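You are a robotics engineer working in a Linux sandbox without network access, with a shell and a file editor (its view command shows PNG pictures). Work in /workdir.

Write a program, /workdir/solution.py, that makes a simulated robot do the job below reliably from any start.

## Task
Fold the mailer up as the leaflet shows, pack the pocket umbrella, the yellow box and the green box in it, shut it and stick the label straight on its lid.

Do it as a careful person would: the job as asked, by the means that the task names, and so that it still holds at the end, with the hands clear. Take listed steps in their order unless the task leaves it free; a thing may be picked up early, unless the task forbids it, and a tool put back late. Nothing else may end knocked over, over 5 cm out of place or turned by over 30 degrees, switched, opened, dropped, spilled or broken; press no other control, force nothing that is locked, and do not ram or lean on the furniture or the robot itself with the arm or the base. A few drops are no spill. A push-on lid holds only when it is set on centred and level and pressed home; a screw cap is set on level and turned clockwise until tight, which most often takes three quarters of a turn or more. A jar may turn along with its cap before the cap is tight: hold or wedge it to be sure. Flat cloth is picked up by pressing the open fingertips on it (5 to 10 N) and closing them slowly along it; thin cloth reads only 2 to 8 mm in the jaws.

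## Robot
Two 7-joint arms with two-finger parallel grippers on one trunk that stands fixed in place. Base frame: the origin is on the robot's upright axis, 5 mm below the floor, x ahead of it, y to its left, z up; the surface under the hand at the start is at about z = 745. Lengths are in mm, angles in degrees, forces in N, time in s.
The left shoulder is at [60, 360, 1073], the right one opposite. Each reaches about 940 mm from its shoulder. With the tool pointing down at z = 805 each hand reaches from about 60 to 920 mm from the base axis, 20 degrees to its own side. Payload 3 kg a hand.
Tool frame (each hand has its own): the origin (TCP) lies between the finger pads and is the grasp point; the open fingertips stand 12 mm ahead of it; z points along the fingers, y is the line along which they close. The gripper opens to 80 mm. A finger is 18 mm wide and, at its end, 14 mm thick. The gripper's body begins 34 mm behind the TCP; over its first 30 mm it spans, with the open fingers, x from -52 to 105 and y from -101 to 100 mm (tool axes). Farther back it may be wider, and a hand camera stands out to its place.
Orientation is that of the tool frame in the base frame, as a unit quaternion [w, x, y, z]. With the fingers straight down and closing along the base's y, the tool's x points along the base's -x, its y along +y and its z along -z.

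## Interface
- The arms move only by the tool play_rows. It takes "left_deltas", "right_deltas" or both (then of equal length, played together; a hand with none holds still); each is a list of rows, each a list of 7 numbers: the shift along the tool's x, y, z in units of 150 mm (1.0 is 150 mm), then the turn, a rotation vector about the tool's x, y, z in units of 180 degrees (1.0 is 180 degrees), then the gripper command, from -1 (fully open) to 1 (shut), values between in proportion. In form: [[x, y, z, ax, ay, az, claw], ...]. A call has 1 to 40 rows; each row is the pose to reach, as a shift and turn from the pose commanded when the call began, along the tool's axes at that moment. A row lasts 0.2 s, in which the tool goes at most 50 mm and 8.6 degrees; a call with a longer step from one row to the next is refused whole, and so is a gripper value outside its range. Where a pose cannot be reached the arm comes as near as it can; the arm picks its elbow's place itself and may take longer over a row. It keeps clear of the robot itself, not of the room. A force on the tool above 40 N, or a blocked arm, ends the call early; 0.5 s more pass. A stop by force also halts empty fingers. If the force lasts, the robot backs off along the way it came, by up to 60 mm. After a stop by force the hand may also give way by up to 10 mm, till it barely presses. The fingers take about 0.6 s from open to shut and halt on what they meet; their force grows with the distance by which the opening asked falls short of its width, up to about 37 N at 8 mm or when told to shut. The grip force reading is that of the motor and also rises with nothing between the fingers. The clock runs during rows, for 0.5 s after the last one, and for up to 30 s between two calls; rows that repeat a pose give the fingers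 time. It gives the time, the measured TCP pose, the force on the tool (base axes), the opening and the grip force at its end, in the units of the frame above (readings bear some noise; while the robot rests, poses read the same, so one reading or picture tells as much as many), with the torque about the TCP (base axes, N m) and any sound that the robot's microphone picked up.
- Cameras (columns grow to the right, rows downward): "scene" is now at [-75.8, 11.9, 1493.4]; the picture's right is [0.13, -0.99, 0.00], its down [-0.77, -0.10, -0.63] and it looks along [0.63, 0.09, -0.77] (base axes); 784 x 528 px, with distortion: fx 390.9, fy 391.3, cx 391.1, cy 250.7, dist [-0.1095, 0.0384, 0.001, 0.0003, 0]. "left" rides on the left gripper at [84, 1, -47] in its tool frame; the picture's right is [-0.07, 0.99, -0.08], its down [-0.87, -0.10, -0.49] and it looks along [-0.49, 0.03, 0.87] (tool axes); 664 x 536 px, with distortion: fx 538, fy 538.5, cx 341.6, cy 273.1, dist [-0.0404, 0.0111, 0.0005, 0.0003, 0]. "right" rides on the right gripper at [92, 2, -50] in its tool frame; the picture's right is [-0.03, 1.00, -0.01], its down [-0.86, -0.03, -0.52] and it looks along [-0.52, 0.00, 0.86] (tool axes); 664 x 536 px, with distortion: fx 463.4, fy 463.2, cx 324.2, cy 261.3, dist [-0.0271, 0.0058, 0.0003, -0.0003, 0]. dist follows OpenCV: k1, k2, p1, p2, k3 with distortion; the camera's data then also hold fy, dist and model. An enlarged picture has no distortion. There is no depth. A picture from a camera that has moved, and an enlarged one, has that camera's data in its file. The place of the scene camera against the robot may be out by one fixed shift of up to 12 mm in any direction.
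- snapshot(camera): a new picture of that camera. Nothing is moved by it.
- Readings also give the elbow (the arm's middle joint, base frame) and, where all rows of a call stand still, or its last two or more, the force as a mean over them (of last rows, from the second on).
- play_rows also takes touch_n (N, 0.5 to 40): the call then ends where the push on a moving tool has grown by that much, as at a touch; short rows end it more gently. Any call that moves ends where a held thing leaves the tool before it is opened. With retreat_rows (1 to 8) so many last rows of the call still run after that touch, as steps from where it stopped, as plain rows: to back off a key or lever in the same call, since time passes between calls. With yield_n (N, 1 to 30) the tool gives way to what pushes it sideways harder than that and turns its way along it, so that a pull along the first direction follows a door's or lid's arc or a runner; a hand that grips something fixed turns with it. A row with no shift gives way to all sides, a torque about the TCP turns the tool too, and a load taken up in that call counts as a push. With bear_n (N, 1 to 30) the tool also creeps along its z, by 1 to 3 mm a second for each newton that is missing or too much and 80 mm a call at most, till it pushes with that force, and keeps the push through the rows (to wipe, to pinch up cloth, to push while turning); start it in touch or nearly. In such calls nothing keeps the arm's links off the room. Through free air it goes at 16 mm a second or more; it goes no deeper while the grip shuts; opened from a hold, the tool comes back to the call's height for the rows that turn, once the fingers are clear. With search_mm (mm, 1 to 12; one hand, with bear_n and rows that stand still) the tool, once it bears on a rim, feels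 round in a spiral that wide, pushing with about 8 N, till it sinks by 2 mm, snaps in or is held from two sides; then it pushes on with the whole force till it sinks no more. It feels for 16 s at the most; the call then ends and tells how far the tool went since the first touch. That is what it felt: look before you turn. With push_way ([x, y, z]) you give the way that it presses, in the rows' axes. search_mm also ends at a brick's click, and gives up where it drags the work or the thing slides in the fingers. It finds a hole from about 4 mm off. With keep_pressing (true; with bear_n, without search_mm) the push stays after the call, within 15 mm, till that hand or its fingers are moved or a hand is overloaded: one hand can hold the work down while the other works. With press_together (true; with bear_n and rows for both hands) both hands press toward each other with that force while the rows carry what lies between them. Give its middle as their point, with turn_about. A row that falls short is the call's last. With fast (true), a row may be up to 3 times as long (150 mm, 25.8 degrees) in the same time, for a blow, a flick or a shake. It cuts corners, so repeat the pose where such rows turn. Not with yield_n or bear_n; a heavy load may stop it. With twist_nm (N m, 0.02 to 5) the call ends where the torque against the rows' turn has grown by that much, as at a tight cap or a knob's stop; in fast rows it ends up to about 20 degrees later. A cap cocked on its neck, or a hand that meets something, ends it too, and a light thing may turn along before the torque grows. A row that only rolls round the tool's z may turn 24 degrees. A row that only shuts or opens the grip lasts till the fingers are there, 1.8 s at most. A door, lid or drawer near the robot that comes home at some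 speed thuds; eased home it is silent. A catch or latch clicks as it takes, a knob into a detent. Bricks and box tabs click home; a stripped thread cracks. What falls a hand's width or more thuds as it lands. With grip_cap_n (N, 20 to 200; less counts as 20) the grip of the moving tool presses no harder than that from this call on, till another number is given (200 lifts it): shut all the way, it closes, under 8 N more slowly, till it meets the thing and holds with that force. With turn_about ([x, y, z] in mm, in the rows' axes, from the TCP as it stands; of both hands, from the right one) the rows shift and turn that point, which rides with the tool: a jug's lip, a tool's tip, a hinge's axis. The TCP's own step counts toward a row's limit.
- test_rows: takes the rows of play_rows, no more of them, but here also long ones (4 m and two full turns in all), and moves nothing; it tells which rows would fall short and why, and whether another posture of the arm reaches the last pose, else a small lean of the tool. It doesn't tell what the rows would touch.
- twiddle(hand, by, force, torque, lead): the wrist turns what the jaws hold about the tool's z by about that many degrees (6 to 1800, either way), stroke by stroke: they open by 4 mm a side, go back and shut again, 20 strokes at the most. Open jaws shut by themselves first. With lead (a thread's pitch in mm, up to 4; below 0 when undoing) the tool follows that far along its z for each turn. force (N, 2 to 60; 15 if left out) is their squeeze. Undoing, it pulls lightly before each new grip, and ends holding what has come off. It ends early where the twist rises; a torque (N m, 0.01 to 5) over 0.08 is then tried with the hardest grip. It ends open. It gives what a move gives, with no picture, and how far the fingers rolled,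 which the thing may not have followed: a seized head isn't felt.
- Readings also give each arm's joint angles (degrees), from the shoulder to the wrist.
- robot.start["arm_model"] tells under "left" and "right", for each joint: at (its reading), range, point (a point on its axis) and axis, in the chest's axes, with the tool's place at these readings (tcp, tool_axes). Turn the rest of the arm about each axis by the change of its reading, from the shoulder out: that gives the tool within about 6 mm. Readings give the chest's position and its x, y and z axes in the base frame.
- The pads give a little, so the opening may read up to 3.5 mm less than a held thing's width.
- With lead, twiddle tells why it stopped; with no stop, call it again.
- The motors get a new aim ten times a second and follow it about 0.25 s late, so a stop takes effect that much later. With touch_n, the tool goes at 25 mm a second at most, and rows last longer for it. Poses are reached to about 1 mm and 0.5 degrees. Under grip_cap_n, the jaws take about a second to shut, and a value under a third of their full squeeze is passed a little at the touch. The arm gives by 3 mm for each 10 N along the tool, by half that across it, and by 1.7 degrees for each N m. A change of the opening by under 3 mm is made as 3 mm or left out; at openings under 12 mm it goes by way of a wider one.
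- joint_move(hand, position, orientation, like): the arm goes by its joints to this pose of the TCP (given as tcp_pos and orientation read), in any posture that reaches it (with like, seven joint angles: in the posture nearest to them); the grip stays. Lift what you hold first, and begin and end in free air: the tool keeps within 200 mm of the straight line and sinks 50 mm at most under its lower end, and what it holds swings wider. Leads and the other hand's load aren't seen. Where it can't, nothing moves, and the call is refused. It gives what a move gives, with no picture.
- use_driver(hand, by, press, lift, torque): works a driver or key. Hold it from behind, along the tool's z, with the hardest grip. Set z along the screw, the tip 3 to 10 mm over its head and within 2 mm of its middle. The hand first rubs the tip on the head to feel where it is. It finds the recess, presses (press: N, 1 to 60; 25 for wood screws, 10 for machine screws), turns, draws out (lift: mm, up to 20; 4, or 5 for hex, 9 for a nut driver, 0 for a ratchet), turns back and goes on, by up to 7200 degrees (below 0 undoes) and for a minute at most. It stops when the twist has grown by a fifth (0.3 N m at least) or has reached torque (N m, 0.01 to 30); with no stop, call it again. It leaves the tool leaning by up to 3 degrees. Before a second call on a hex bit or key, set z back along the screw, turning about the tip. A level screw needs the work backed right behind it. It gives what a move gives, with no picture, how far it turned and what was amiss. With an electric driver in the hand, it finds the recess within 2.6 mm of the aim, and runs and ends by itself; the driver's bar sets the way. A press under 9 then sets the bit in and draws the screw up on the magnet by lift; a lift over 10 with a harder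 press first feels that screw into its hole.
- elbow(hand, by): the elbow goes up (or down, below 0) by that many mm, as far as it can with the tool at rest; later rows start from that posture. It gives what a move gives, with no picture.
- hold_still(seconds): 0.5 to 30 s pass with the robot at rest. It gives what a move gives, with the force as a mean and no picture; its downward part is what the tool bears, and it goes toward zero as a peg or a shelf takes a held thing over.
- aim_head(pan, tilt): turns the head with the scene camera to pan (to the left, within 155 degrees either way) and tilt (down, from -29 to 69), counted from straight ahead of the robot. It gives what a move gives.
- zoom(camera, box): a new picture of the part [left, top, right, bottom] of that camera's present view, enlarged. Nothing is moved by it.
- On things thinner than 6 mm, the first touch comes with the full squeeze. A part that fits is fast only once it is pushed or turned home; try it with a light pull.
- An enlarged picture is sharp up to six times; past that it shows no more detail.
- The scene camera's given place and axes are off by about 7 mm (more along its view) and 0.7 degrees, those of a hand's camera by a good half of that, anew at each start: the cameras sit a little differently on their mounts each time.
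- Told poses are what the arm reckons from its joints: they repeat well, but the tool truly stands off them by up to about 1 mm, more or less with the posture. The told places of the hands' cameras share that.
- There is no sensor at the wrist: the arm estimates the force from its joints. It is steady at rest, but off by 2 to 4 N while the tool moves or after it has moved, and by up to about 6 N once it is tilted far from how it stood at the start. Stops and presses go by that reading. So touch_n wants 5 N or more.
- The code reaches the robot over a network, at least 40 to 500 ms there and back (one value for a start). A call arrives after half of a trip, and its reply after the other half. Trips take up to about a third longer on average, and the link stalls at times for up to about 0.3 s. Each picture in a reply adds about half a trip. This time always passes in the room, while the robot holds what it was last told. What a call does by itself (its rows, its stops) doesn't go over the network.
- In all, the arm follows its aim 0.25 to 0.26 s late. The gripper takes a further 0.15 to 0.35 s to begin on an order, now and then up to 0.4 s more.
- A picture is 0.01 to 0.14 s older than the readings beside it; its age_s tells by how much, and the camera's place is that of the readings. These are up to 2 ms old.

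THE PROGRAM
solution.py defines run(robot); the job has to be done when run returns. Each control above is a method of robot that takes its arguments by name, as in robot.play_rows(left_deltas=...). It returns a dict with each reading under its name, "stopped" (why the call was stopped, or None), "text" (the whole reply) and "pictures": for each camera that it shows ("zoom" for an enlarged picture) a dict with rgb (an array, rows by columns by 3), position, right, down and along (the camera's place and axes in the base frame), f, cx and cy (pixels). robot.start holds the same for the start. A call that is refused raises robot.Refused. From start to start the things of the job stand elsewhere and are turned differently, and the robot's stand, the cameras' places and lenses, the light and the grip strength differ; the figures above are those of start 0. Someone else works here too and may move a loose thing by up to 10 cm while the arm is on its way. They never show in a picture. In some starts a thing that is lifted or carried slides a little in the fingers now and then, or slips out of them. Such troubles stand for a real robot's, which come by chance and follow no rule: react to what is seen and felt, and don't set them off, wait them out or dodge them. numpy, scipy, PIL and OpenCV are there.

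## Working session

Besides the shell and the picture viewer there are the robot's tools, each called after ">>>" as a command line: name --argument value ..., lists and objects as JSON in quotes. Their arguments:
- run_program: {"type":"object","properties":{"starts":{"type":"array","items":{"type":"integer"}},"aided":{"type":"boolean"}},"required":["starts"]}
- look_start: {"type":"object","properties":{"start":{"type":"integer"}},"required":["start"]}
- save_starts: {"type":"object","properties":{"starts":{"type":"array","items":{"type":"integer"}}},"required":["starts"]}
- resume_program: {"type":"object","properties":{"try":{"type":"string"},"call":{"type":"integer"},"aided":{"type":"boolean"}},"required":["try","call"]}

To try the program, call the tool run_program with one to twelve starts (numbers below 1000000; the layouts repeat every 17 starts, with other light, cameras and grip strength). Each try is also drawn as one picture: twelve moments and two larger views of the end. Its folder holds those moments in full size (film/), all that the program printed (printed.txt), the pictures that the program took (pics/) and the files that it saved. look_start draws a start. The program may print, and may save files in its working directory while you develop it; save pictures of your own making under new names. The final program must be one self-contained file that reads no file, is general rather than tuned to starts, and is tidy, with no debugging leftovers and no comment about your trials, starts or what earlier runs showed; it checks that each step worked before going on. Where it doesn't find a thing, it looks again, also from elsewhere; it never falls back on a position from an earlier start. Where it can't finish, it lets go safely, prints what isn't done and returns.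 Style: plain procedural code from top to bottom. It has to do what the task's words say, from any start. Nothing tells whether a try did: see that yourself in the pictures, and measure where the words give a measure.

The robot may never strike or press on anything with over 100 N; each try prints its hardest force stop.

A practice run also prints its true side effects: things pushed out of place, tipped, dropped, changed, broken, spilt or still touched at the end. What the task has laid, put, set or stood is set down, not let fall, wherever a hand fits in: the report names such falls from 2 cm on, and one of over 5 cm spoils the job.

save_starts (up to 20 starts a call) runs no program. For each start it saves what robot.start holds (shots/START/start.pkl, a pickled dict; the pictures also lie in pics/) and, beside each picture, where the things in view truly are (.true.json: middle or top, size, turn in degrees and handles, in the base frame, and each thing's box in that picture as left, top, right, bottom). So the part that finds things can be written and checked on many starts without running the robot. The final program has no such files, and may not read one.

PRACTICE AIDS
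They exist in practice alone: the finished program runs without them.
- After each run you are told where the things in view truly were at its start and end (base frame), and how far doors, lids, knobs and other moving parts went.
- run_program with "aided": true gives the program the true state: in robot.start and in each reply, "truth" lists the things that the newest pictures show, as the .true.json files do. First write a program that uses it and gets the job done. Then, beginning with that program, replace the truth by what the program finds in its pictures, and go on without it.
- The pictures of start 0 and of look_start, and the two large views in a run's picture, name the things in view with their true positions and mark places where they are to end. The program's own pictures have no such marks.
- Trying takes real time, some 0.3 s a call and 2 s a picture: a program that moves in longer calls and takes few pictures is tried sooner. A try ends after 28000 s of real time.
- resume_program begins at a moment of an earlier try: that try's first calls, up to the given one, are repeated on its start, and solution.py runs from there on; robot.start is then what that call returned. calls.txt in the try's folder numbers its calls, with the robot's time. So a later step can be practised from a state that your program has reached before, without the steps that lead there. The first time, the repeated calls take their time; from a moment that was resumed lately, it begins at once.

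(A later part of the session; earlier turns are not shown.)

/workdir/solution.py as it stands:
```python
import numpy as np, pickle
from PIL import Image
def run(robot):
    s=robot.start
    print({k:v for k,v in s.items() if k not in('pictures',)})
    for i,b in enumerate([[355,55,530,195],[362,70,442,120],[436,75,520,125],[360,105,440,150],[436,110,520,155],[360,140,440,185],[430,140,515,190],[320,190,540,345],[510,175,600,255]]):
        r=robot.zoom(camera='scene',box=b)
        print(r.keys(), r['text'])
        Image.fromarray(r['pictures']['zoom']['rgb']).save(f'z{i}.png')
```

View /workdir/pics/m2.png

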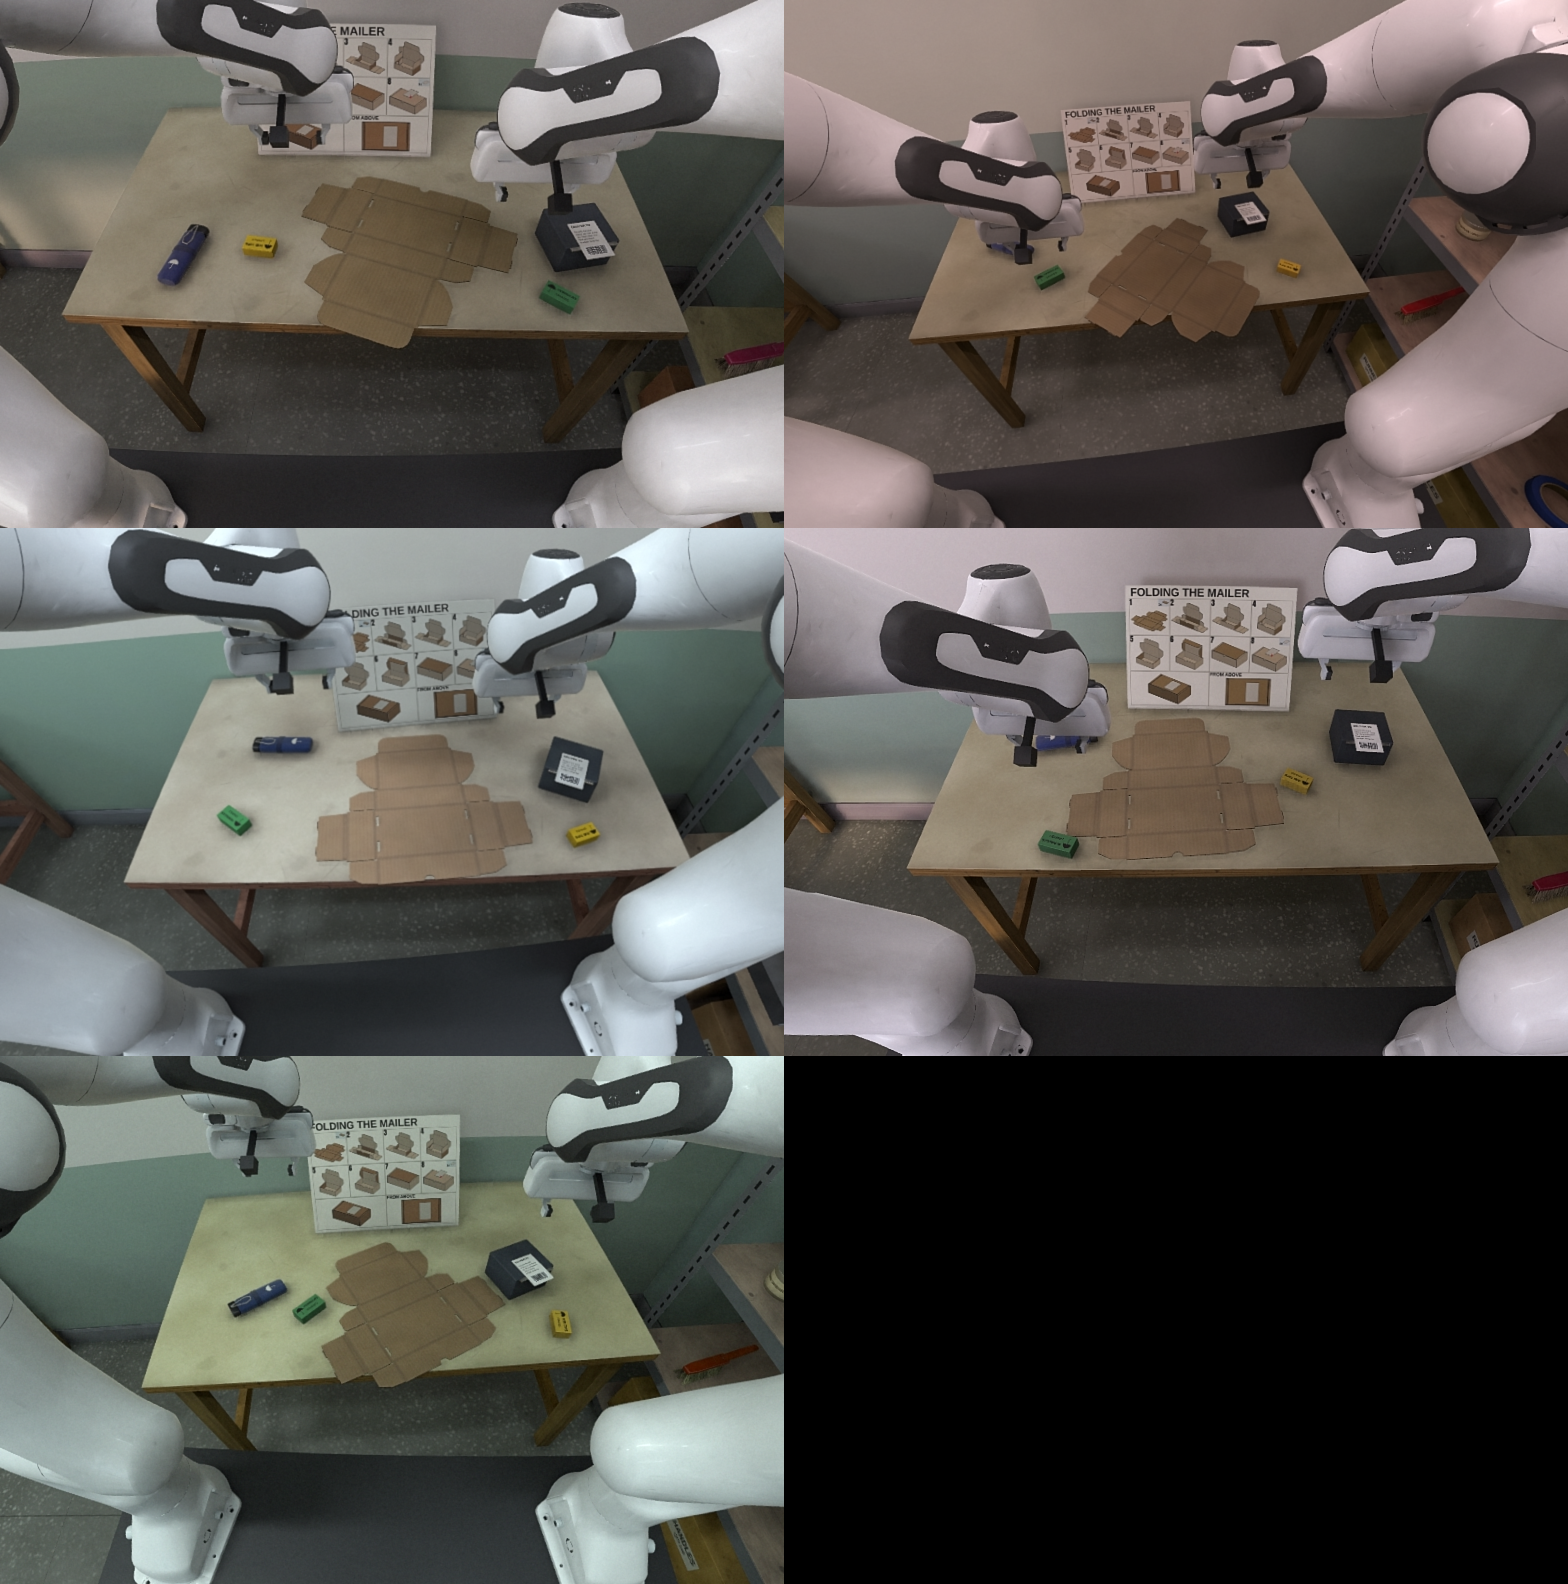

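```bash
mkdir -p /workdir/dev && cd /workdir/dev && pip list 2>/dev/null | head -40; which gcc g++ cc; free -g | head -2
cat > lib0.py <<'E'
import numpy as np, pickle, time
from PIL import Image
from scipy.spatial.transform import Rotation as Rot

HANDS=('left','right')
S={}
def unit(v):
    v=np.asarray(v,float); return v/np.linalg.norm(v)
def rot(axis,deg): return Rot.from_rotvec(unit(axis)*np.radians(deg)).as_matrix()
def pose(p,R=None):
    T=np.eye(4); T[:3,3]=p
    if R is not None: T[:3,:3]=R
    return T
def axes(z,x):
    z=unit(z); x=np.asarray(x,float); x=unit(x-z*(x@z)); return np.column_stack([x,np.cross(z,x),z])
def measured(h,r=None):
    r=r or S['last']; q=r[h+'_orientation']
    return pose(r[h+'_tcp_pos'],Rot.from_quat([q[1],q[2],q[3],q[0]]).as_matrix())
def init(robot):
    S['robot']=robot; S['last']=robot.start; S['truth']={}
    if 'left_tcp_pos' not in robot.start: S['last']=robot.hold_still(seconds=0.5)
    S['cmd']={h:measured(h) for h in HANDS}
    S['grip']={h:(S['last'][h+'_grip_width'] if S['last'][h+'_finger_force']<5 else 0) for h in HANDS}
    note(robot.start)
def note(r):
    for t in r.get('truth') or []: S['truth'][t['name']]=t
def between(A,B,s):
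    rv=Rot.from_matrix(A[:3,:3].T@B[:3,:3]).as_rotvec()
    return pose(A[:3,3]*(1-s)+B[:3,3]*s,A[:3,:3]@Rot.from_rotvec(rv*s).as_matrix())
def gap(A,B):
    return np.linalg.norm(A[:3,3]-B[:3,3]),np.degrees(Rot.from_matrix(A[:3,:3].T@B[:3,:3]).magnitude())
def go(left=None,right=None,step=40,turn=8,grip=None,quiet=False,**kw):
    paths={h:([p] if isinstance(p,np.ndarray) else list(p)) for h,p in zip(HANDS,(left,right)) if p is not None}
    n=max(len(p) for p in paths.values())
    if grip is not None:
        for h in paths: S['grip'][h]=grip
    rows={h:[] for h in paths}; prev={h:S['cmd'][h] for h in paths}
    for i in range(n):
        nxt={h:p[min(i,len(p)-1)] for h,p in paths.items()}
        k=max(1,int(np.ceil(max(max(gap(prev[h],nxt[h])[0]/step,gap(prev[h],nxt[h])[1]/turn) for h in paths))))
        for h in paths: rows[h]+=[between(prev[h],nxt[h],(j+1)/k) for j in range(k)]
        prev=nxt
    N=len(next(iter(rows.values())))
    for i in range(0,N,40):
        a={}
        for h in paths:
            inv=np.linalg.inv(S['cmd'][h]); out=[]
            for T in rows[h][i:i+40]:
                D=inv@T
                out.append([*map(float,D[:3,3]/150),*map(float,Rot.from_matrix(D[:3,:3]).as_rotvec()/np.pi),float(1-S['grip'][h]/40)])
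            a[h+'_deltas']=out
        r=S['robot'].play_rows(**a,**kw); S['last']=r; note(r)
        for h in paths:
            S['cmd'][h]=measured(h) if (r['stopped'] or 'bear_n' in kw or 'yield_n' in kw) else rows[h][i:i+40][-1]
        if not quiet:
            extra=[l for l in r['text'].split('\n') if not l.startswith(('time_s','left_','right_','chest','head'))]
            print('  t',r['time_s'],*[f"{h[0]} {r[h+'_tcp_pos']} err {np.round(gap(measured(h),rows[h][i:i+40][-1]),1)} F {r[h+'_wrist_force']} g {r[h+'_grip_width']}" for h in paths],r['stopped'] or '',extra or '')
        if r['stopped']: break
    return r
def jmove(h,T,like=None):
    q=Rot.from_matrix(T[:3,:3]).as_quat()
    kw={} if like is None else {'like':list(map(float,like))}
    r=S['robot'].joint_move(hand=h,position=list(map(float,T[:3,3])),orientation=[float(q[3]),*map(float,q[:3])],**kw)
    S['last']=r; S['cmd'][h]=measured(h); print('  jm',h,np.round(gap(T,measured(h)),1),r[h+'_joint angles'],r['stopped']); return r
def project(c,P):
    P=np.asarray(P,float)-c['position']; z=P@c['along']; x=P@c['right']/z; y=P@c['down']/z
    if c.get('dist') is not None:
        k1,k2,p1,p2,k3=c['dist']; r2=x*x+y*y; g=1+r2*(k1+r2*(k2+r2*k3))
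        x,y=x*g+2*p1*x*y+p2*(r2+2*x*x),y*g+p1*(r2+2*y*y)+2*p2*x*y
    return np.stack([c['cx']+c['f']*x,c['cy']+c.get('fy',c['f'])*y],-1)
def snap(cam,name=None,box=None):
    r=S['robot'].snapshot(camera=cam) if box is None else S['robot'].zoom(camera=cam,box=[int(b) for b in box])
    c=list(r['pictures'].values())[0]; note(r)
    print('  pic',name,{t['name'][7:]:t['now'] for t in r.get('truth') or [] if 'now' in t},[(t['centre'],t['yaw'],t['tilt']) for t in r.get('truth') or [] if t['name']=='mailer'])
    if name:
        Image.fromarray(c['rgb']).save(name+'.png'); pickle.dump((c,S['last'],r.get('truth')),open(name+'.pkl','wb'))
    return c
def see(name,P,half=250):
    c=S.get('scene') or S['robot'].start.get('pictures',{}).get('scene') or snap('scene')
    S['scene']=c
    p=project(c,P); d=(np.asarray(P)-c['position'])@c['along']; w=half*c['f']/d
    return snap('scene',name,[max(0,p[0]-w),max(0,p[1]-w*.67),min(783,p[0]+w),min(527,p[1]+w*.67)])
def mailer_true():
    t=S['truth']['mailer']; return pose([*t['centre'][:2],t['foot_top_z'][0]],rot([0,0,1],t['yaw']))
DOWN=axes([0,0,-1],[-1,0,0])
E
cat > e1.py <<'E'
def run(robot):
    init(robot); t0=time.time()
    M=mailer_true(); zt=M[2,3]
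    r=go(left=pose([450,300,950],DOWN),right=pose([450,-100,950],DOWN)); print(r['text'],r.keys(),r.get('pictures',{}).keys(),time.time()-t0)
    # pictures of the right hand, square on to the head camera
    c=robot.start['pictures']['scene']; P=np.array([400,-100,1000.]); d=unit(P-c['position']); 
    dn=unit(np.cross(d,[0,-1,0])); 
    if dn[2]>0: dn=-dn
    for name,R in (('h0',axes(dn,-d)),('h1',axes(dn,[0,1,0]))):
        go(right=pose(P,R),grip=40); print(S['last']['right_joint angles'])
        see(name,P-R[:,2]*50,170); see(name+'z',P-R[:,2]*15,70)
    go(right=pose([620,-260,zt+60],DOWN),grip=0)
    for ax,a in [([1,0,0],0),([1,0,0],8),([1,0,0],16),([1,0,0],24),([1,0,0],32),([0,1,0],-10),([0,1,0],-20),([0,1,0],-30),([0,1,0],10),([0,1,0],20),([0,1,0],30),([0,1,0],40),([0,1,0],50),([0,1,0],60)]:
        R=axes([0,0,-1],[0,-1,0])@rot(ax,a)
        go(left=pose([590,400,zt+50],R),grip=0,quiet=True)
        r=go(left=pose([590,400,zt],R),step=2,touch_n=6)
        print(ax,a,'tcp above table',r['left_tcp_pos'][2]-zt,r['left_joint angles'],time.time()-t0)
        if a==0: print(r['text'])
        go(left=pose([590,400,zt+50],R))
E
cat lib0.py e1.py > ../solution.py
```

```text
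               total        used        free      shared  buff/cache   available
Mem:               3           0           3           0           0           3
which: no gcc in (/usr/local/sbin:/usr/local/bin:/usr/sbin:/usr/bin:/sbin:/bin)
which: no g++ in (/usr/local/sbin:/usr/local/bin:/usr/sbin:/usr/bin:/sbin:/bin)
which: no cc in (/usr/local/sbin:/usr/local/bin:/usr/sbin:/usr/bin:/sbin:/bin)
```

>>> run_program --starts '[14]' --aided true

```text
start 14: the program ran to its end; ended at 111 s after 50 calls; force stops 0; side effects: none; picture: runs/003_start14/film.png
truly, at the start (base frame, mm): mailer middle [429.0, -67.0, 748.0], turned -90.0 degrees; pocket umbrella middle [711.0, 260.0, 760.0], turned 83.0 degrees; mailer inside top [433.0, -67.0, 750.0], turned -90.0 degrees; yellow box middle [376.0, -401.0, 758.0], turned 104.0 degrees; green box middle [483.0, 343.0, 759.0], turned 50.0 degrees; label middle [503.0, -400.0, 822.0], turned -118.0 degrees; mailer right back ear middle [519.0, -194.0, 748.0], turned to 0.0 degrees (shut 90.0, open 0.0); label feeder middle [537.0, -418.0, 784.0], turned -118.0 degrees; mailer right inner wall middle [430.0, -264.0, 748.0], turned to 0.0 degrees (shut 90.0, open 0.0); mailer right wall top middle [430.0, -232.0, 748.0], turned to 0.0 degrees (shut 90.0, open 0.0); mailer right lid wing middle [610.0, -180.0, 748.0], turned to 0.0 degrees (shut 90.0, open 0.0); mailer right outer wall middle [430.0, -200.0, 748.0], turned to 0.0 degrees (shut 90.0, open 0.0); mailer back wall middle [520.0, -67.0, 748.0], turned to -0.0 degrees (shut 90.0, open 0.0); mailer right front ear middle [340.0, -195.0, 748.0], turned to -0.0 degrees (shut 90.0, open 0.0); mailer lid middle [609.0, -66.0, 748.0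], turned to -0.0 degrees (shut 90.0, open 0.0); mailer left back ear middle [518.0, 60.0, 748.0], turned to 0.0 degrees (shut 90.0, open 0.0)
truly, at the end (base frame, mm): mailer middle [429.0, -67.0, 748.0], turned -90.0 degrees; pocket umbrella middle [711.0, 260.0, 760.0], turned 83.0 degrees; mailer inside top [433.0, -67.0, 750.0], turned -90.0 degrees; yellow box middle [376.0, -401.0, 758.0], turned 104.0 degrees; green box middle [483.0, 341.0, 759.0], turned 50.0 degrees; label middle [503.0, -400.0, 822.0], turned -118.0 degrees; mailer right lid wing middle [610.0, -180.0, 748.0], turned to 0.0 degrees (shut 90.0, open 0.0); mailer right back ear middle [519.0, -194.0, 748.0], turned to 0.0 degrees (shut 90.0, open 0.0); label feeder middle [537.0, -418.0, 784.0], turned -118.0 degrees; mailer right inner wall middle [430.0, -264.0, 748.0], turned to 0.0 degrees (shut 90.0, open 0.0); mailer right wall top middle [430.0, -232.0, 748.0], turned to 0.0 degrees (shut 90.0, open 0.0); mailer lid middle [609.0, -66.0, 748.0], turned to -0.0 degrees (shut 90.0, open 0.0); mailer right outer wall middle [430.0, -200.0, 748.0], turned to 0.0 degrees (shut 90.0, open 0.0); mailer tuck flap middle [694.0, -66.0, 748.0], turned to -0.0 degrees (shut 90.0, open 0.0); mailer back wall middle [520.0, -67.0, 748.0], turned to -0.0 degrees (shut 90.0, open 0.0); leaflet middle [859.0, -85.0, 879.0], turned -88.0 degrees
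truly, parts that move: mailer right back ear turns from 90 (shut) to 0 (open) degrees: 0 at the start, 0 to 0 on the way, 0 at the end; mailer right inner wall turns from 90 (shut) to 0 (open) degrees: 0 at the start, 0 to 0 on the way, 0 at the end; mailer right wall top turns from 90 (shut) to 0 (open) degrees: 0 at the start, 0 to 0 on the way, 0 at the end; mailer right lid wing turns from 90 (shut) to 0 (open) degrees: 0 at the start, 0 to 0 on the way, 0 at the end; mailer right outer wall turns from 90 (shut) to 0 (open) degrees: 0 at the start, 0 to 0 on the way, 0 at the end; mailer back wall turns from 90 (shut) to 0 (open) degrees: -0 at the start, -0 to -0 on the way, -0 at the end; mailer right front ear turns from 90 (shut) to 0 (open) degrees: -0 at the start, -0 to -0 on the way, -0 at the end; mailer lid turns from 90 (shut) to 0 (open) degrees: -0 at the start, -0 to -0 on the way, -0 at the end
sked; the commanded pose now lies on the row's line, as far along as the tool got"]
[0, 1, 0] 30 tcp above table 14.700000000000045 [0.5, 34.9, -10.9, 120.0, 54.8, 46.1, 35.0] 50.8405282497406
  t 91.1 l [589.8, 399.7, 796.9] err [0.4 0.2] F [0.8, -0.2, -0.4] g 0.0  ["left joints allow a turn about the tool's z of: [320.0, -80.0]"]
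  t 97.0 l [590.1, 399.8, 761.6] err [14.6  0.2] F [0.9, -0.8, -0.7] g 0.0 stopped in row 20 (left hand): the force on the tool changed by as much as was asked; the commanded pose now lies on the row's line, as far along as the tool got ["left joints allow a turn about the tool's z of: [310.0, -90.0]", "stopped in row 20 (left hand): the force on the tool changed by as much as was asked; the commanded pose now lies on the row's line, as far along as the tool got"]
[0, 1, 0] 40 tcp above table 14.600000000000023 [-5.0, 37.1, -9.0, 117.0, 58.2, 55.1, 30.1] 54.75954723358154
  t 98.0 l [589.8, 399.9, 796.0] err [1.  0.1] F [0.8, 0.3, -0.5] g 0.0  ["left joints allow a turn about the tool's z of: [310.0, -90.0]"]
  t 104.0 l [589.9, 399.8, 761.1] err [14.1  0.2] F [1.5, -0.5, -0.7] g 0.0 stopped in row 21 (left hand): the force on the tool changed by as much as was asked; the commanded pose now lies on the row's line, as far along as the tool got ["left joints allow a turn about the tool's z of: [300.0, -90.0]", "stopped in row 21 (left hand): the force on the tool changed by as much as was asked; the commanded pose now lies on the row's line, as far along as the tool got"]
[0, 1, 0] 50 tcp above table 14.100000000000023 [-10.3, 40.5, -7.2, 113.3, 60.5, 64.7, 26.8] 58.42211627960205
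  t 105.1 l [590.1, 400.1, 797.3] err [0.3 0.5] F [1.8, -1.2, -0.8] g 0.0  ["left joints allow a turn about the tool's z of: [310.0, -90.0]"]
  t 110.2 l [590.0, 399.8, 769.1] err [22.1  0.4] F [2.2, -1.8, -0.5] g 0.0 stopped in row 16 (left hand): the force on the tool changed by as much as was asked; the commanded pose now lies on the row's line, as far along as the tool got ["left joints allow a turn about the tool's z of: [290.0, -90.0]", "stopped in row 16 (left hand): the force on the tool changed by as much as was asked; the commanded pose now lies on the row's line, as far along as the tool got"]
[0, 1, 0] 60 tcp above table 22.100000000000023 [-15.1, 43.3, -5.4, 110.1, 62.2, 74.0, 25.0] 61.842469453811646
  t 111.1 l [589.7, 400.6, 796.6] err [0.8 0.2] F [1.6, -1.9, -3.1] g 0.0  ["left joints allow a turn about the tool's z of: [300.0, -90.0]"]
```

```bash
cd /workdir; d=$(ls -d runs/* | tail -1); echo $d; cat $d/printed.txt | cut -c1-330
```

```text
runs/003_start14
  t 1.9 l [450.1, 299.6, 950.0] err [0.4 0.1] F [1.0, 0.7, -0.8] g 80.0 r [450.1, -100.2, 949.9] err [0.2 0.2] F [-0.1, -1.9, -1.0] g 80.0  ["left joints allow a turn about the tool's z of: [260.0, -120.0]", "right joints allow a turn about the tool's z of: [80.0, -240.0]"]
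time_s: 1.9
left_tcp_pos: [450.1, 299.6, 950.0]
left_orientation: [0.0, 0.0, 1.0, -0.001]
left_wrist_force: [1.0, 0.7, -0.8]
left_wrist_torque: [-0.15, -0.09, -0.07]
left_grip_width: 80.0
left_finger_force: 0.1
left_joint angles: [12.9, -15.0, -4.4, 155.3, -1.6, 39.7, 9.9]
left_elbow: [59.1, 367.0, 1400.0]
right_tcp_pos: [450.1, -100.2, 949.9]
right_orientation: [0.0, 0.001, 1.0, -0.001]
right_wrist_force: [-0.1, -1.9, -1.0]
right_wrist_torque: [0.32, -0.05, 0.11]
right_grip_width: 80.0
right_finger_force: 0.2
right_joint angles: [16.4, -3.0, 17.3, 141.8, 1.1, 41.1, 33.0]
right_elbow: [112.7, -319.1, 1393.0]
left joints allow a turn about the tool's z of: [260.0, -120.0]
right joints allow a turn about the tool's z of: [80.0, -240.0]
chest position: [0.0, -0.3, 1072.9]
chest axes: [[1.0, 0.0001, 0.0], [-0.0001, 1.0, 0.0003], [0.0, -0.0003, 1.0]]
head pan, tilt: [-4.6, 51.3] dict_keys(['stopped', 'text', 'time_s', 'left_tcp_pos', 'left_orientation', 'left_wrist_force', 'left_wrist_torque', 'left_grip_width', 'left_finger_force', 'left_joint angles', 'left_elbow', 'right_tcp_pos', 'right_orientation', 'right_wrist_force', 'right_wrist_torque', 'right_grip_width', 'right_f
  t 3.9 r [400.0, -99.9, 1000.3] err [0.3 0.2] F [-0.7, -1.4, -1.5] g 40.0  ["right joints allow a turn about the tool's z of: [90.0, -240.0]"]
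[13.7, 9.7, 14.6, 118.2, 18.2, 93.9, 31.1]
  pic h0 {'front wall': 0.0, 'left inner wall': 0.0, 'right outer wall': 0.0, 'right front ear': -0.0, 'back wall': -0.0, 'right wall top': 0.0, 'left wall top': 0.0, 'right back ear': 0.0, 'right inner wall': 0.0, 'left outer wall': 0.0} [([429.0, -67.0, 748.0], -90.0, 0)]
  pic h0z {'front wall': 0.0, 'left inner wall': 0.0, 'right outer wall': 0.0, 'right front ear': -0.0, 'back wall': -0.0, 'right wall top': 0.0, 'left wall top': 0.0, 'right back ear': 0.0, 'right inner wall': 0.0, 'left outer wall': 0.0} [([429.0, -67.0, 748.0], -90.0, 0)]
  t 8.0 r [400.1, -100.6, 999.3] err [0.9 0.3] F [-1.2, -2.9, -1.8] g 40.0  ["right joints allow a turn about the tool's z of: [0.0, -320.0]"]
[18.4, 9.6, 9.6, 118.2, 18.6, 94.2, 113.0]
  pic h1 {'front wall': 0.0, 'left inner wall': 0.0, 'right outer wall': 0.0, 'right front ear': -0.0, 'back wall': -0.0, 'right wall top': 0.0, 'left wall top': 0.0, 'right back ear': 0.0, 'right inner wall': 0.0, 'left outer wall': 0.0} [([429.0, -67.0, 748.0], -90.0, 0)]
  pic h1z {'front wall': 0.0, 'left inner wall': 0.0, 'right outer wall': 0.0, 'right front ear': -0.0, 'back wall': -0.0, 'right wall top': 0.0, 'left wall top': 0.0, 'right back ear': 0.0, 'right inner wall': 0.0, 'left outer wall': 0.0} [([429.0, -67.0, 748.0], -90.0, 0)]
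  t 12.6 r [620.1, -259.1, 806.9] err [0.9 0.5] F [0.0, -0.4, -1.3] g 0.0  ["right joints allow a turn about the tool's z of: [150.0, -260.0]"]
  t 20.7 l [590.6, 399.6, 758.7] err [11.7  0.3] F [0.7, 0.9, -0.3] g 0.0 stopped in row 21 (left hand): the force on the tool changed by as much as was asked; the commanded pose now lies on the row's line, as far along as the tool got ["left joints allow a turn about the tool's z of: [340.0, -70.0]", "stopped in row 21 (left ha
[1, 0, 0] 0 tcp above table 11.700000000000045 [6.4, 32.1, -8.9, 128.2, 14.2, 20.4, 75.4] 14.360839605331421
time_s: 20.7
left_tcp_pos: [590.6, 399.6, 758.7]
left_orientation: [-0.001, -0.707, 0.707, -0.002]
left_wrist_force: [0.7, 0.9, -0.3]
left_wrist_torque: [-0.14, -0.1, 0.03]
left_grip_width: 0.0
left_finger_force: 30.2
left_joint angles: [6.4, 32.1, -8.9, 128.2, 14.2, 20.4, 75.4]
left_elbow: [297.0, 345.9, 1297.2]
right_tcp_pos: [619.9, -260.1, 806.9]
right_orientation: [0.001, 0.001, 1.0, -0.003]
right_wrist_force: [0.0, -1.2, -1.8]
right_wrist_torque: [0.08, 0.02, 0.18]
right_grip_width: 0.0
right_finger_force: 30.7
right_joint angles: [-0.3, 29.1, 9.8, 122.4, -10.5, 29.2, 17.5]
right_elbow: [284.8, -347.0, 1309.9]
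left joints allow a turn about the tool's z of: [340.0, -70.0]
chest position: [0.0, -0.0, 1072.9]
chest axes: [[1.0, 0.0, 0.0], [0.0, 1.0, 0.0], [0.0, 0.0, 1.0]]
head pan, tilt: [-4.6, 51.3]
stopped in row 21 (left hand): the force on the tool changed by as much as was asked; the commanded pose now lies on the row's line, as far along as the tool got
  t 21.7 l [589.4, 400.0, 797.4] err [0.7 0.3] F [0.5, 0.3, -0.1] g 0.0  ["left joints allow a turn about the tool's z of: [340.0, -70.0]"]
  t 27.5 l [589.6, 400.4, 760.6] err [13.6  0.4] F [0.9, -0.8, -1.2] g 0.0 stopped in row 21 (left hand): the force on the tool changed by as much as was asked; the commanded pose now lies on the row's line, as far along as the tool got ["left joints allow a turn about the tool's z of: [340.0, -80.0]", "stopped in row 21 (left h
[1, 0, 0] 8 tcp above table 13.600000000000023 [3.7, 31.3, -5.3, 132.8, 18.0, 8.7, 71.6] 17.92176389694214
  t 28.5 l [590.0, 400.0, 796.1] err [0.9 0.3] F [0.1, -0.3, -2.5] g 0.0  ["left joints allow a turn about the tool's z of: [340.0, -80.0]"]
  t 34.2 l [590.0, 399.7, 761.9] err [14.9  0.3] F [-1.5, -1.3, 2.3] g 0.0 stopped in row 20 (left hand): the force on the tool changed by as much as was asked; the commanded pose now lies on the row's line, as far along as the tool got ["left joints allow a turn about the tool's z of: [350.0, -90.0]", "stopped in row 20 (left h
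[1, 0, 0] 16 tcp above table 14.899999999999977 [-4.9, 32.0, 4.3, 136.5, 22.5, -4.9, 65.7] 21.372779846191406
  t 35.2 l [590.3, 400.4, 796.8] err [0.5 0.3] F [0.8, -0.1, -2.0] g 0.0  ["left joints allow a turn about the tool's z of: [350.0, -90.0]"]
  t 40.9 l [590.1, 400.4, 763.1] err [16.1  0.1] F [0.7, 0.3, -1.1] g 0.0 stopped in row 19 (left hand): the force on the tool changed by as much as was asked; the commanded pose now lies on the row's line, as far along as the tool got ["left joints allow a turn about the tool's z of: [360.0, -110.0]", "stopped in row 19 (left h
[1, 0, 0] 24 tcp above table 16.100000000000023 [-16.7, 34.9, 15.6, 139.2, 20.8, -18.4, 63.2] 24.8678081035614
  t 41.9 l [590.1, 400.2, 797.3] err [0.4 0.1] F [1.4, -0.3, -2.1] g 0.0  ["left joints allow a turn about the tool's z of: [360.0, -120.0]"]
  t 47.1 l [590.3, 400.0, 766.1] err [19.1  0.3] F [0.3, -1.5, -0.8] g 0.0 stopped in row 18 (left hand): the force on the tool changed by as much as was asked; the commanded pose now lies on the row's line, as far along as the tool got ["left joints allow a turn about the tool's z of: [320.0, -70.0]", "stopped in row 18 (left h
[1, 0, 0] 32 tcp above table 19.100000000000023 [-23.9, 38.8, 21.5, 141.1, 15.2, -30.6, 63.9] 28.305312871932983
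  t 48.1 l [589.0, 400.1, 796.4] err [1.2 0.2] F [1.4, 1.0, -1.9] g 0.0  ["left joints allow a turn about the tool's z of: [340.0, -80.0]"]
  t 54.8 l [589.9, 400.5, 760.5] err [13.5  0.3] F [0.9, -0.2, -0.9] g 0.0 stopped in row 21 (left hand): the force on the tool changed by as much as was asked; the commanded pose now lies on the row's line, as far along as the tool got ["left joints allow a turn about the tool's z of: [340.0, -70.0]", "stopped in row 21 (left h
[0, 1, 0] -10 tcp above table 13.5 [34.0, 38.0, -32.1, 128.0, 25.7, 21.5, 73.4] 32.55135202407837
  t 55.8 l [589.9, 400.1, 796.1] err [0.9 0.1] F [1.2, -0.3, -2.7] g 0.0  ["left joints allow a turn about the tool's z of: [340.0, -70.0]"]
  t 61.7 l [589.9, 399.6, 761.3] err [14.3  0.2] F [1.3, 0.2, -1.6] g 0.0 stopped in row 20 (left hand): the force on the tool changed by as much as was asked; the commanded pose now lies on the row's line, as far along as the tool got ["left joints allow a turn about the tool's z of: [350.0, -60.0]", "stopped in row 20 (left ha
[0, 1, 0] -20 tcp above table 14.299999999999955 [44.8, 43.1, -40.6, 127.8, 18.3, 22.2, 84.6] 36.04155516624451
  t 62.7 l [589.8, 399.2, 797.3] err [0.9 0.3] F [0.4, 2.1, -1.8] g 0.0  ["left joints allow a turn about the tool's z of: [340.0, -60.0]"]
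  t 68.6 l [590.2, 399.4, 762.1] err [15.1  0.3] F [0.5, 0.6, -2.3] g 0.0 stopped in row 20 (left hand): the force on the tool changed by as much as was asked; the commanded pose now lies on the row's line, as far along as the tool got ["left joints allow a turn about the tool's z of: [350.0, -60.0]", "stopped in row 20 (left ha
[0, 1, 0] -30 tcp above table 15.100000000000023 [54.1, 49.9, -47.5, 126.8, 13.4, 24.7, 93.3] 39.56474471092224
  t 69.5 l [589.4, 400.3, 796.7] err [0.7 0.2] F [1.0, 0.0, -4.4] g 0.0  ["left joints allow a turn about the tool's z of: [350.0, -60.0]"]
  t 76.2 l [589.9, 400.8, 760.4] err [13.4  0.4] F [0.4, -1.1, -1.4] g 0.0 stopped in row 20 (left hand): the force on the tool changed by as much as was asked; the commanded pose now lies on the row's line, as far along as the tool got ["left joints allow a turn about the tool's z of: [330.0, -80.0]", "stopped in row 20 (left h
[0, 1, 0] 10 tcp above table 13.399999999999977 [13.8, 33.5, -17.1, 125.3, 42.8, 29.1, 50.3] 43.57813882827759
  t 77.2 l [589.8, 399.6, 796.4] err [0.7 0.5] F [-0.3, -0.2, -0.8] g 0.0  ["left joints allow a turn about the tool's z of: [330.0, -70.0]"]
  t 83.1 l [589.7, 399.6, 761.4] err [14.4  0.2] F [1.0, -1.0, -0.4] g 0.0 stopped in row 20 (left hand): the force on the tool changed by as much as was asked; the commanded pose now lies on the row's line, as far along as the tool got ["left joints allow a turn about the tool's z of: [320.0, -80.0]", "stopped in row 20 (left h
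[0, 1, 0] 20 tcp above table 14.399999999999977 [6.8, 33.6, -13.5, 122.9, 49.6, 37.1, 42.0] 47.14140725135803
  t 84.1 l [590.2, 400.4, 796.1] err [1.  0.3] F [1.0, 0.4, -0.8] g 0.0  ["left joints allow a turn about the tool's z of: [320.0, -80.0]"]
  t 90.0 l [590.3, 400.3, 761.7] err [14.7  0.3] F [0.7, 0.5, 0.6] g 0.0 stopped in row 20 (left hand): the force on the tool changed by as much as was asked; the commanded pose now lies on the row's line, as far along as the tool got ["left joints allow a turn about the tool's z of: [320.0, -90.0]", "stopped in row 20 (left han
[0, 1, 0] 30 tcp above table 14.700000000000045 [0.5, 34.9, -10.9, 120.0, 54.8, 46.1, 35.0] 50.8405282497406
  t 91.1 l [589.8, 399.7, 796.9] err [0.4 0.2] F [0.8, -0.2, -0.4] g 0.0  ["left joints allow a turn about the tool's z of: [320.0, -80.0]"]
  t 97.0 l [590.1, 399.8, 761.6] err [14.6  0.2] F [0.9, -0.8, -0.7] g 0.0 stopped in row 20 (left hand): the force on the tool changed by as much as was asked; the commanded pose now lies on the row's line, as far along as the tool got ["left joints allow a turn about the tool's z of: [310.0, -90.0]", "stopped in row 20 (left h
[0, 1, 0] 40 tcp above table 14.600000000000023 [-5.0, 37.1, -9.0, 117.0, 58.2, 55.1, 30.1] 54.75954723358154
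  t 98.0 l [589.8, 399.9, 796.0] err [1.  0.1] F [0.8, 0.3, -0.5] g 0.0  ["left joints allow a turn about the tool's z of: [310.0, -90.0]"]
  t 104.0 l [589.9, 399.8, 761.1] err [14.1  0.2] F [1.5, -0.5, -0.7] g 0.0 stopped in row 21 (left hand): the force on the tool changed by as much as was asked; the commanded pose now lies on the row's line, as far along as the tool got ["left joints allow a turn about the tool's z of: [300.0, -90.0]", "stopped in row 21 (left 
[0, 1, 0] 50 tcp above table 14.100000000000023 [-10.3, 40.5, -7.2, 113.3, 60.5, 64.7, 26.8] 58.42211627960205
  t 105.1 l [590.1, 400.1, 797.3] err [0.3 0.5] F [1.8, -1.2, -0.8] g 0.0  ["left joints allow a turn about the tool's z of: [310.0, -90.0]"]
  t 110.2 l [590.0, 399.8, 769.1] err [22.1  0.4] F [2.2, -1.8, -0.5] g 0.0 stopped in row 16 (left hand): the force on the tool changed by as much as was asked; the commanded pose now lies on the row's line, as far along as the tool got ["left joints allow a turn about the tool's z of: [290.0, -90.0]", "stopped in row 16 (left 
[0, 1, 0] 60 tcp above table 22.100000000000023 [-15.1, 43.3, -5.4, 110.1, 62.2, 74.0, 25.0] 61.842469453811646
  t 111.1 l [589.7, 400.6, 796.6] err [0.8 0.2] F [1.6, -1.9, -3.1] g 0.0  ["left joints allow a turn about the tool's z of: [300.0, -90.0]"]
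```

```bash
cd /workdir/dev; cat > mont.py <<'E'
#!/usr/bin/env python3
import sys,glob,os
from PIL import Image,ImageDraw
import numpy as np
# usage: mont.py [-r run] [-c cols] [-w width] names...
a=sys.argv[1:]; run=sorted(glob.glob('/workdir/runs/*'),key=os.path.getmtime)[-1]; cols=3; w=520
while a and a[0][0]=='-':
    if a[0]=='-r': run=sorted(glob.glob('/workdir/runs/'+a[1]+'*'))[0]
    if a[0]=='-c': cols=int(a[1])
    if a[0]=='-w': w=int(a[1])
    a=a[2:]
fs=[f for n in a for f in sorted(glob.glob(n if n.startswith('/') else f'{run}/{n}.png'))]
ims=[Image.open(f).convert('RGB') for f in fs]; ims=[i.resize((w,int(i.height*w/i.width)),Image.LANCZOS) for i in ims]
h=max(i.height for i in ims); cols=min(cols,len(ims)); W=Image.new('RGB',(w*cols,h*((len(ims)+cols-1)//cols)))
for k,(i,f) in enumerate(zip(ims,fs)):
    x=np.asarray(i).astype(float); x=255*np.clip(x/np.percentile(x,99.5),0,1)**0.8; i=Image.fromarray(x.astype('uint8'))
    ImageDraw.Draw(i).text((4,4),os.path.basename(f)[:-4],fill=(255,255,0)); W.paste(i,(w*(k%cols),h*(k//cols)))
W.save('/workdir/pics/v.png'); print(run,len(fs))
E
chmod +x mont.py; ./mont.py -c 2 -w 650 'h*'
```

```text
/workdir/runs/003_start14 4
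```

View /workdir/pics/v.png

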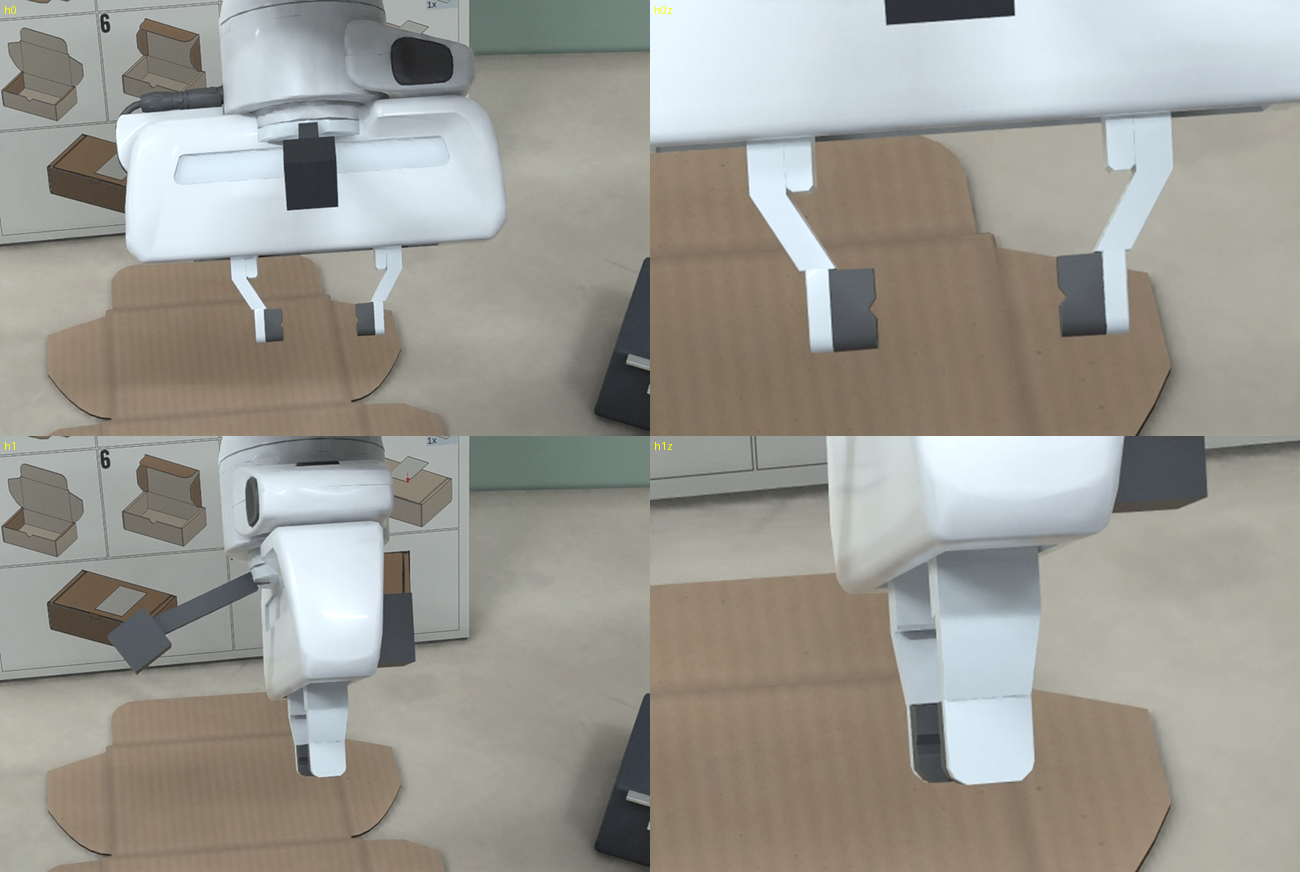

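```bash
cd /workdir/dev; python3 - <<'E'
s=open('lib0.py').read()
s=s.replace("S={}\n","S={}\nLOG=open('log.txt','w')\ndef print(*a):\n    LOG.write(' '.join(map(str,a))+'\\n'); LOG.flush()\n")
s=s.replace("('time_s','left_','right_','chest','head')","('time_s','left','right','chest','head','stopped')").replace("r['stopped'] or '',extra","(r['stopped'] or '')[:90],extra")
s=s.replace("if 'now' in t}","if 'now' in t and abs(t['now'])>0.5}")
open('lib0.py','w').write(s)
E
cat > e2.py <<'E'
def run(robot):
    init(robot)
    M=mailer_true(); zt=M[2,3]
    RR=axes([0,0,-1],[0,-1,0])
    RL=axes([0,0,-1],[-1,0,0])   # camera outward
    RR=axes([-0.4,0,-1],[0,-1,0])
    go(left=M@pose([-250,0,80],RL),right=M@pose([70,0,60],RR),grip=0)
    go(right=M@pose([70,0,25],RR)); go(right=M@pose([70,0,10],RR),step=2,touch_n=6)
    go(right=pose([0,0,-5])@S['cmd']['right'])
    go(left=M@pose([-240,0,20],RL)); go(left=M@pose([-240,0,5],RL),step=2,touch_n=6)
    z0=S['last']['left_tcp_pos'][2]-zt+0.5
    go(left=M@pose([-240,0,z0],RL))
    for u in(-236,-235,-234,-233,-232):
        go(left=M@pose([u,0,z0],RL))
    L=122
    for i,a in enumerate([3,6,12,20,30,45]):
        a=np.radians(a)
        go(left=M@pose([-232+L*(1-np.cos(a)),0,z0+L*np.sin(a)],RL),step=2)
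        see(f'a{i}',(M@[-130,0,30,1])[:3],170)
    for i,(u,w) in enumerate([(-150,60),(-260,60),(-150,40),(-115,45),(-200,45)]):
        go(left=M@pose([u,0,w+12],RL),step=8)
        see(f'b{i}',(M@[-130,0,30,1])[:3],170)
E
cat lib0.py e2.py > ../solution.py
cat > lg <<'E'
#!/bin/bash
d=$(ls -dt /workdir/runs/* | head -1); [ -n "$1" ] && d=$(ls -d /workdir/runs/$1*); echo $d; cut -c1-260 $d/log.txt
E
chmod +x lg
```

```text
(no output)
```

>>> run_program --starts '[14]' --aided true

```text
start 14: the program ran to its end; ended at 51 s after 34 calls; force stops 0; side effects: um box is still touched; picture: runs/004_start14/film.png
truly, at the start (base frame, mm): mailer middle [429.0, -67.0, 748.0], turned -90.0 degrees; pocket umbrella middle [711.0, 260.0, 760.0], turned 83.0 degrees; mailer inside top [433.0, -67.0, 750.0], turned -90.0 degrees; yellow box middle [376.0, -401.0, 758.0], turned 104.0 degrees; green box middle [483.0, 343.0, 759.0], turned 50.0 degrees; label middle [503.0, -400.0, 822.0], turned -118.0 degrees; mailer right back ear middle [519.0, -194.0, 748.0], turned to 0.0 degrees (shut 90.0, open 0.0); label feeder middle [537.0, -418.0, 784.0], turned -118.0 degrees; mailer right inner wall middle [430.0, -264.0, 748.0], turned to 0.0 degrees (shut 90.0, open 0.0); mailer right wall top middle [430.0, -232.0, 748.0], turned to 0.0 degrees (shut 90.0, open 0.0); mailer right lid wing middle [610.0, -180.0, 748.0], turned to 0.0 degrees (shut 90.0, open 0.0); mailer right outer wall middle [430.0, -200.0, 748.0], turned to 0.0 degrees (shut 90.0, open 0.0); mailer back wall middle [520.0, -67.0, 748.0], turned to -0.0 degrees (shut 90.0, open 0.0); mailer right front ear middle [340.0, -195.0, 748.0], turned to -0.0 degrees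 (shut 90.0, open 0.0); mailer lid middle [609.0, -66.0, 748.0], turned to -0.0 degrees (shut 90.0, open 0.0); mailer left back ear middle [518.0, 60.0, 748.0], turned to 0.0 degrees (shut 90.0, open 0.0)
truly, at the end (base frame, mm): mailer middle [429.0, -68.0, 748.0], turned -90.0 degrees; pocket umbrella middle [711.0, 260.0, 760.0], turned 83.0 degrees; mailer inside top [433.0, -68.0, 750.0], turned -90.0 degrees; yellow box middle [376.0, -401.0, 758.0], turned 104.0 degrees; green box middle [483.0, 343.0, 759.0], turned 50.0 degrees; label middle [503.0, -400.0, 822.0], turned -118.0 degrees; mailer left inner wall middle [429.0, 129.0, 750.0], turned to 0.8 degrees (shut 90.0, open 0.0); mailer right outer wall middle [430.0, -200.0, 748.0], turned to 0.0 degrees (shut 90.0, open 0.0); mailer left wall top middle [429.0, 97.0, 749.0], turned to 1.1 degrees (shut 90.0, open 0.0); mailer left outer wall middle [429.0, 65.0, 749.0], turned to 0.6 degrees (shut 90.0, open 0.0); mailer right wall top middle [430.0, -233.0, 748.0], turned to -0.0 degrees (shut 90.0, open 0.0); mailer right front ear middle [340.0, -195.0, 748.0], turned to 0.0 degrees (shut 90.0, open 0.0); mailer right back ear middle [519.0, -195.0, 748.0], turned to 0.0 degrees (shut 90.0, open 0.0); mailer front wall middle [339.0, -68.0, 748.0], turned to 0.0 degrees (shut 90.0, open 0.0); mailer back wall middle [520.0, -67.0, 748.0], turned to -0.0 degrees (shut 90.0, open 0.0); mailer left back ear middle [518.0, 60.0, 748.0], turned to 0.0 degrees (shut 90.0, open 0.0)
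truly, parts that move: mailer right back ear turns from 90 (shut) to 0 (open) degrees: 0 at the start, 0 to 0 on the way, 0 at the end; mailer right inner wall turns from 90 (shut) to 0 (open) degrees: 0 at the start, 0 to 0 on the way, -0 at the end; mailer right wall top turns from 90 (shut) to 0 (open) degrees: 0 at the start, 0 to 0 on the way, -0 at the end; mailer right lid wing turns from 90 (shut) to 0 (open) degrees: 0 at the start, 0 to 0 on the way, 0 at the end; mailer right outer wall turns from 90 (shut) to 0 (open) degrees: 0 at the start, 0 to 0 on the way, 0 at the end; mailer back wall turns from 90 (shut) to 0 (open) degrees: -0 at the start, -0 to -0 on the way, -0 at the end; mailer right front ear turns from 90 (shut) to 0 (open) degrees: -0 at the start, -0 to -0 on the way, 0 at the end; mailer lid turns from 90 (shut) to 0 (open) degrees: -0 at the start, -0 to -0 on the way, -0 at the end
```

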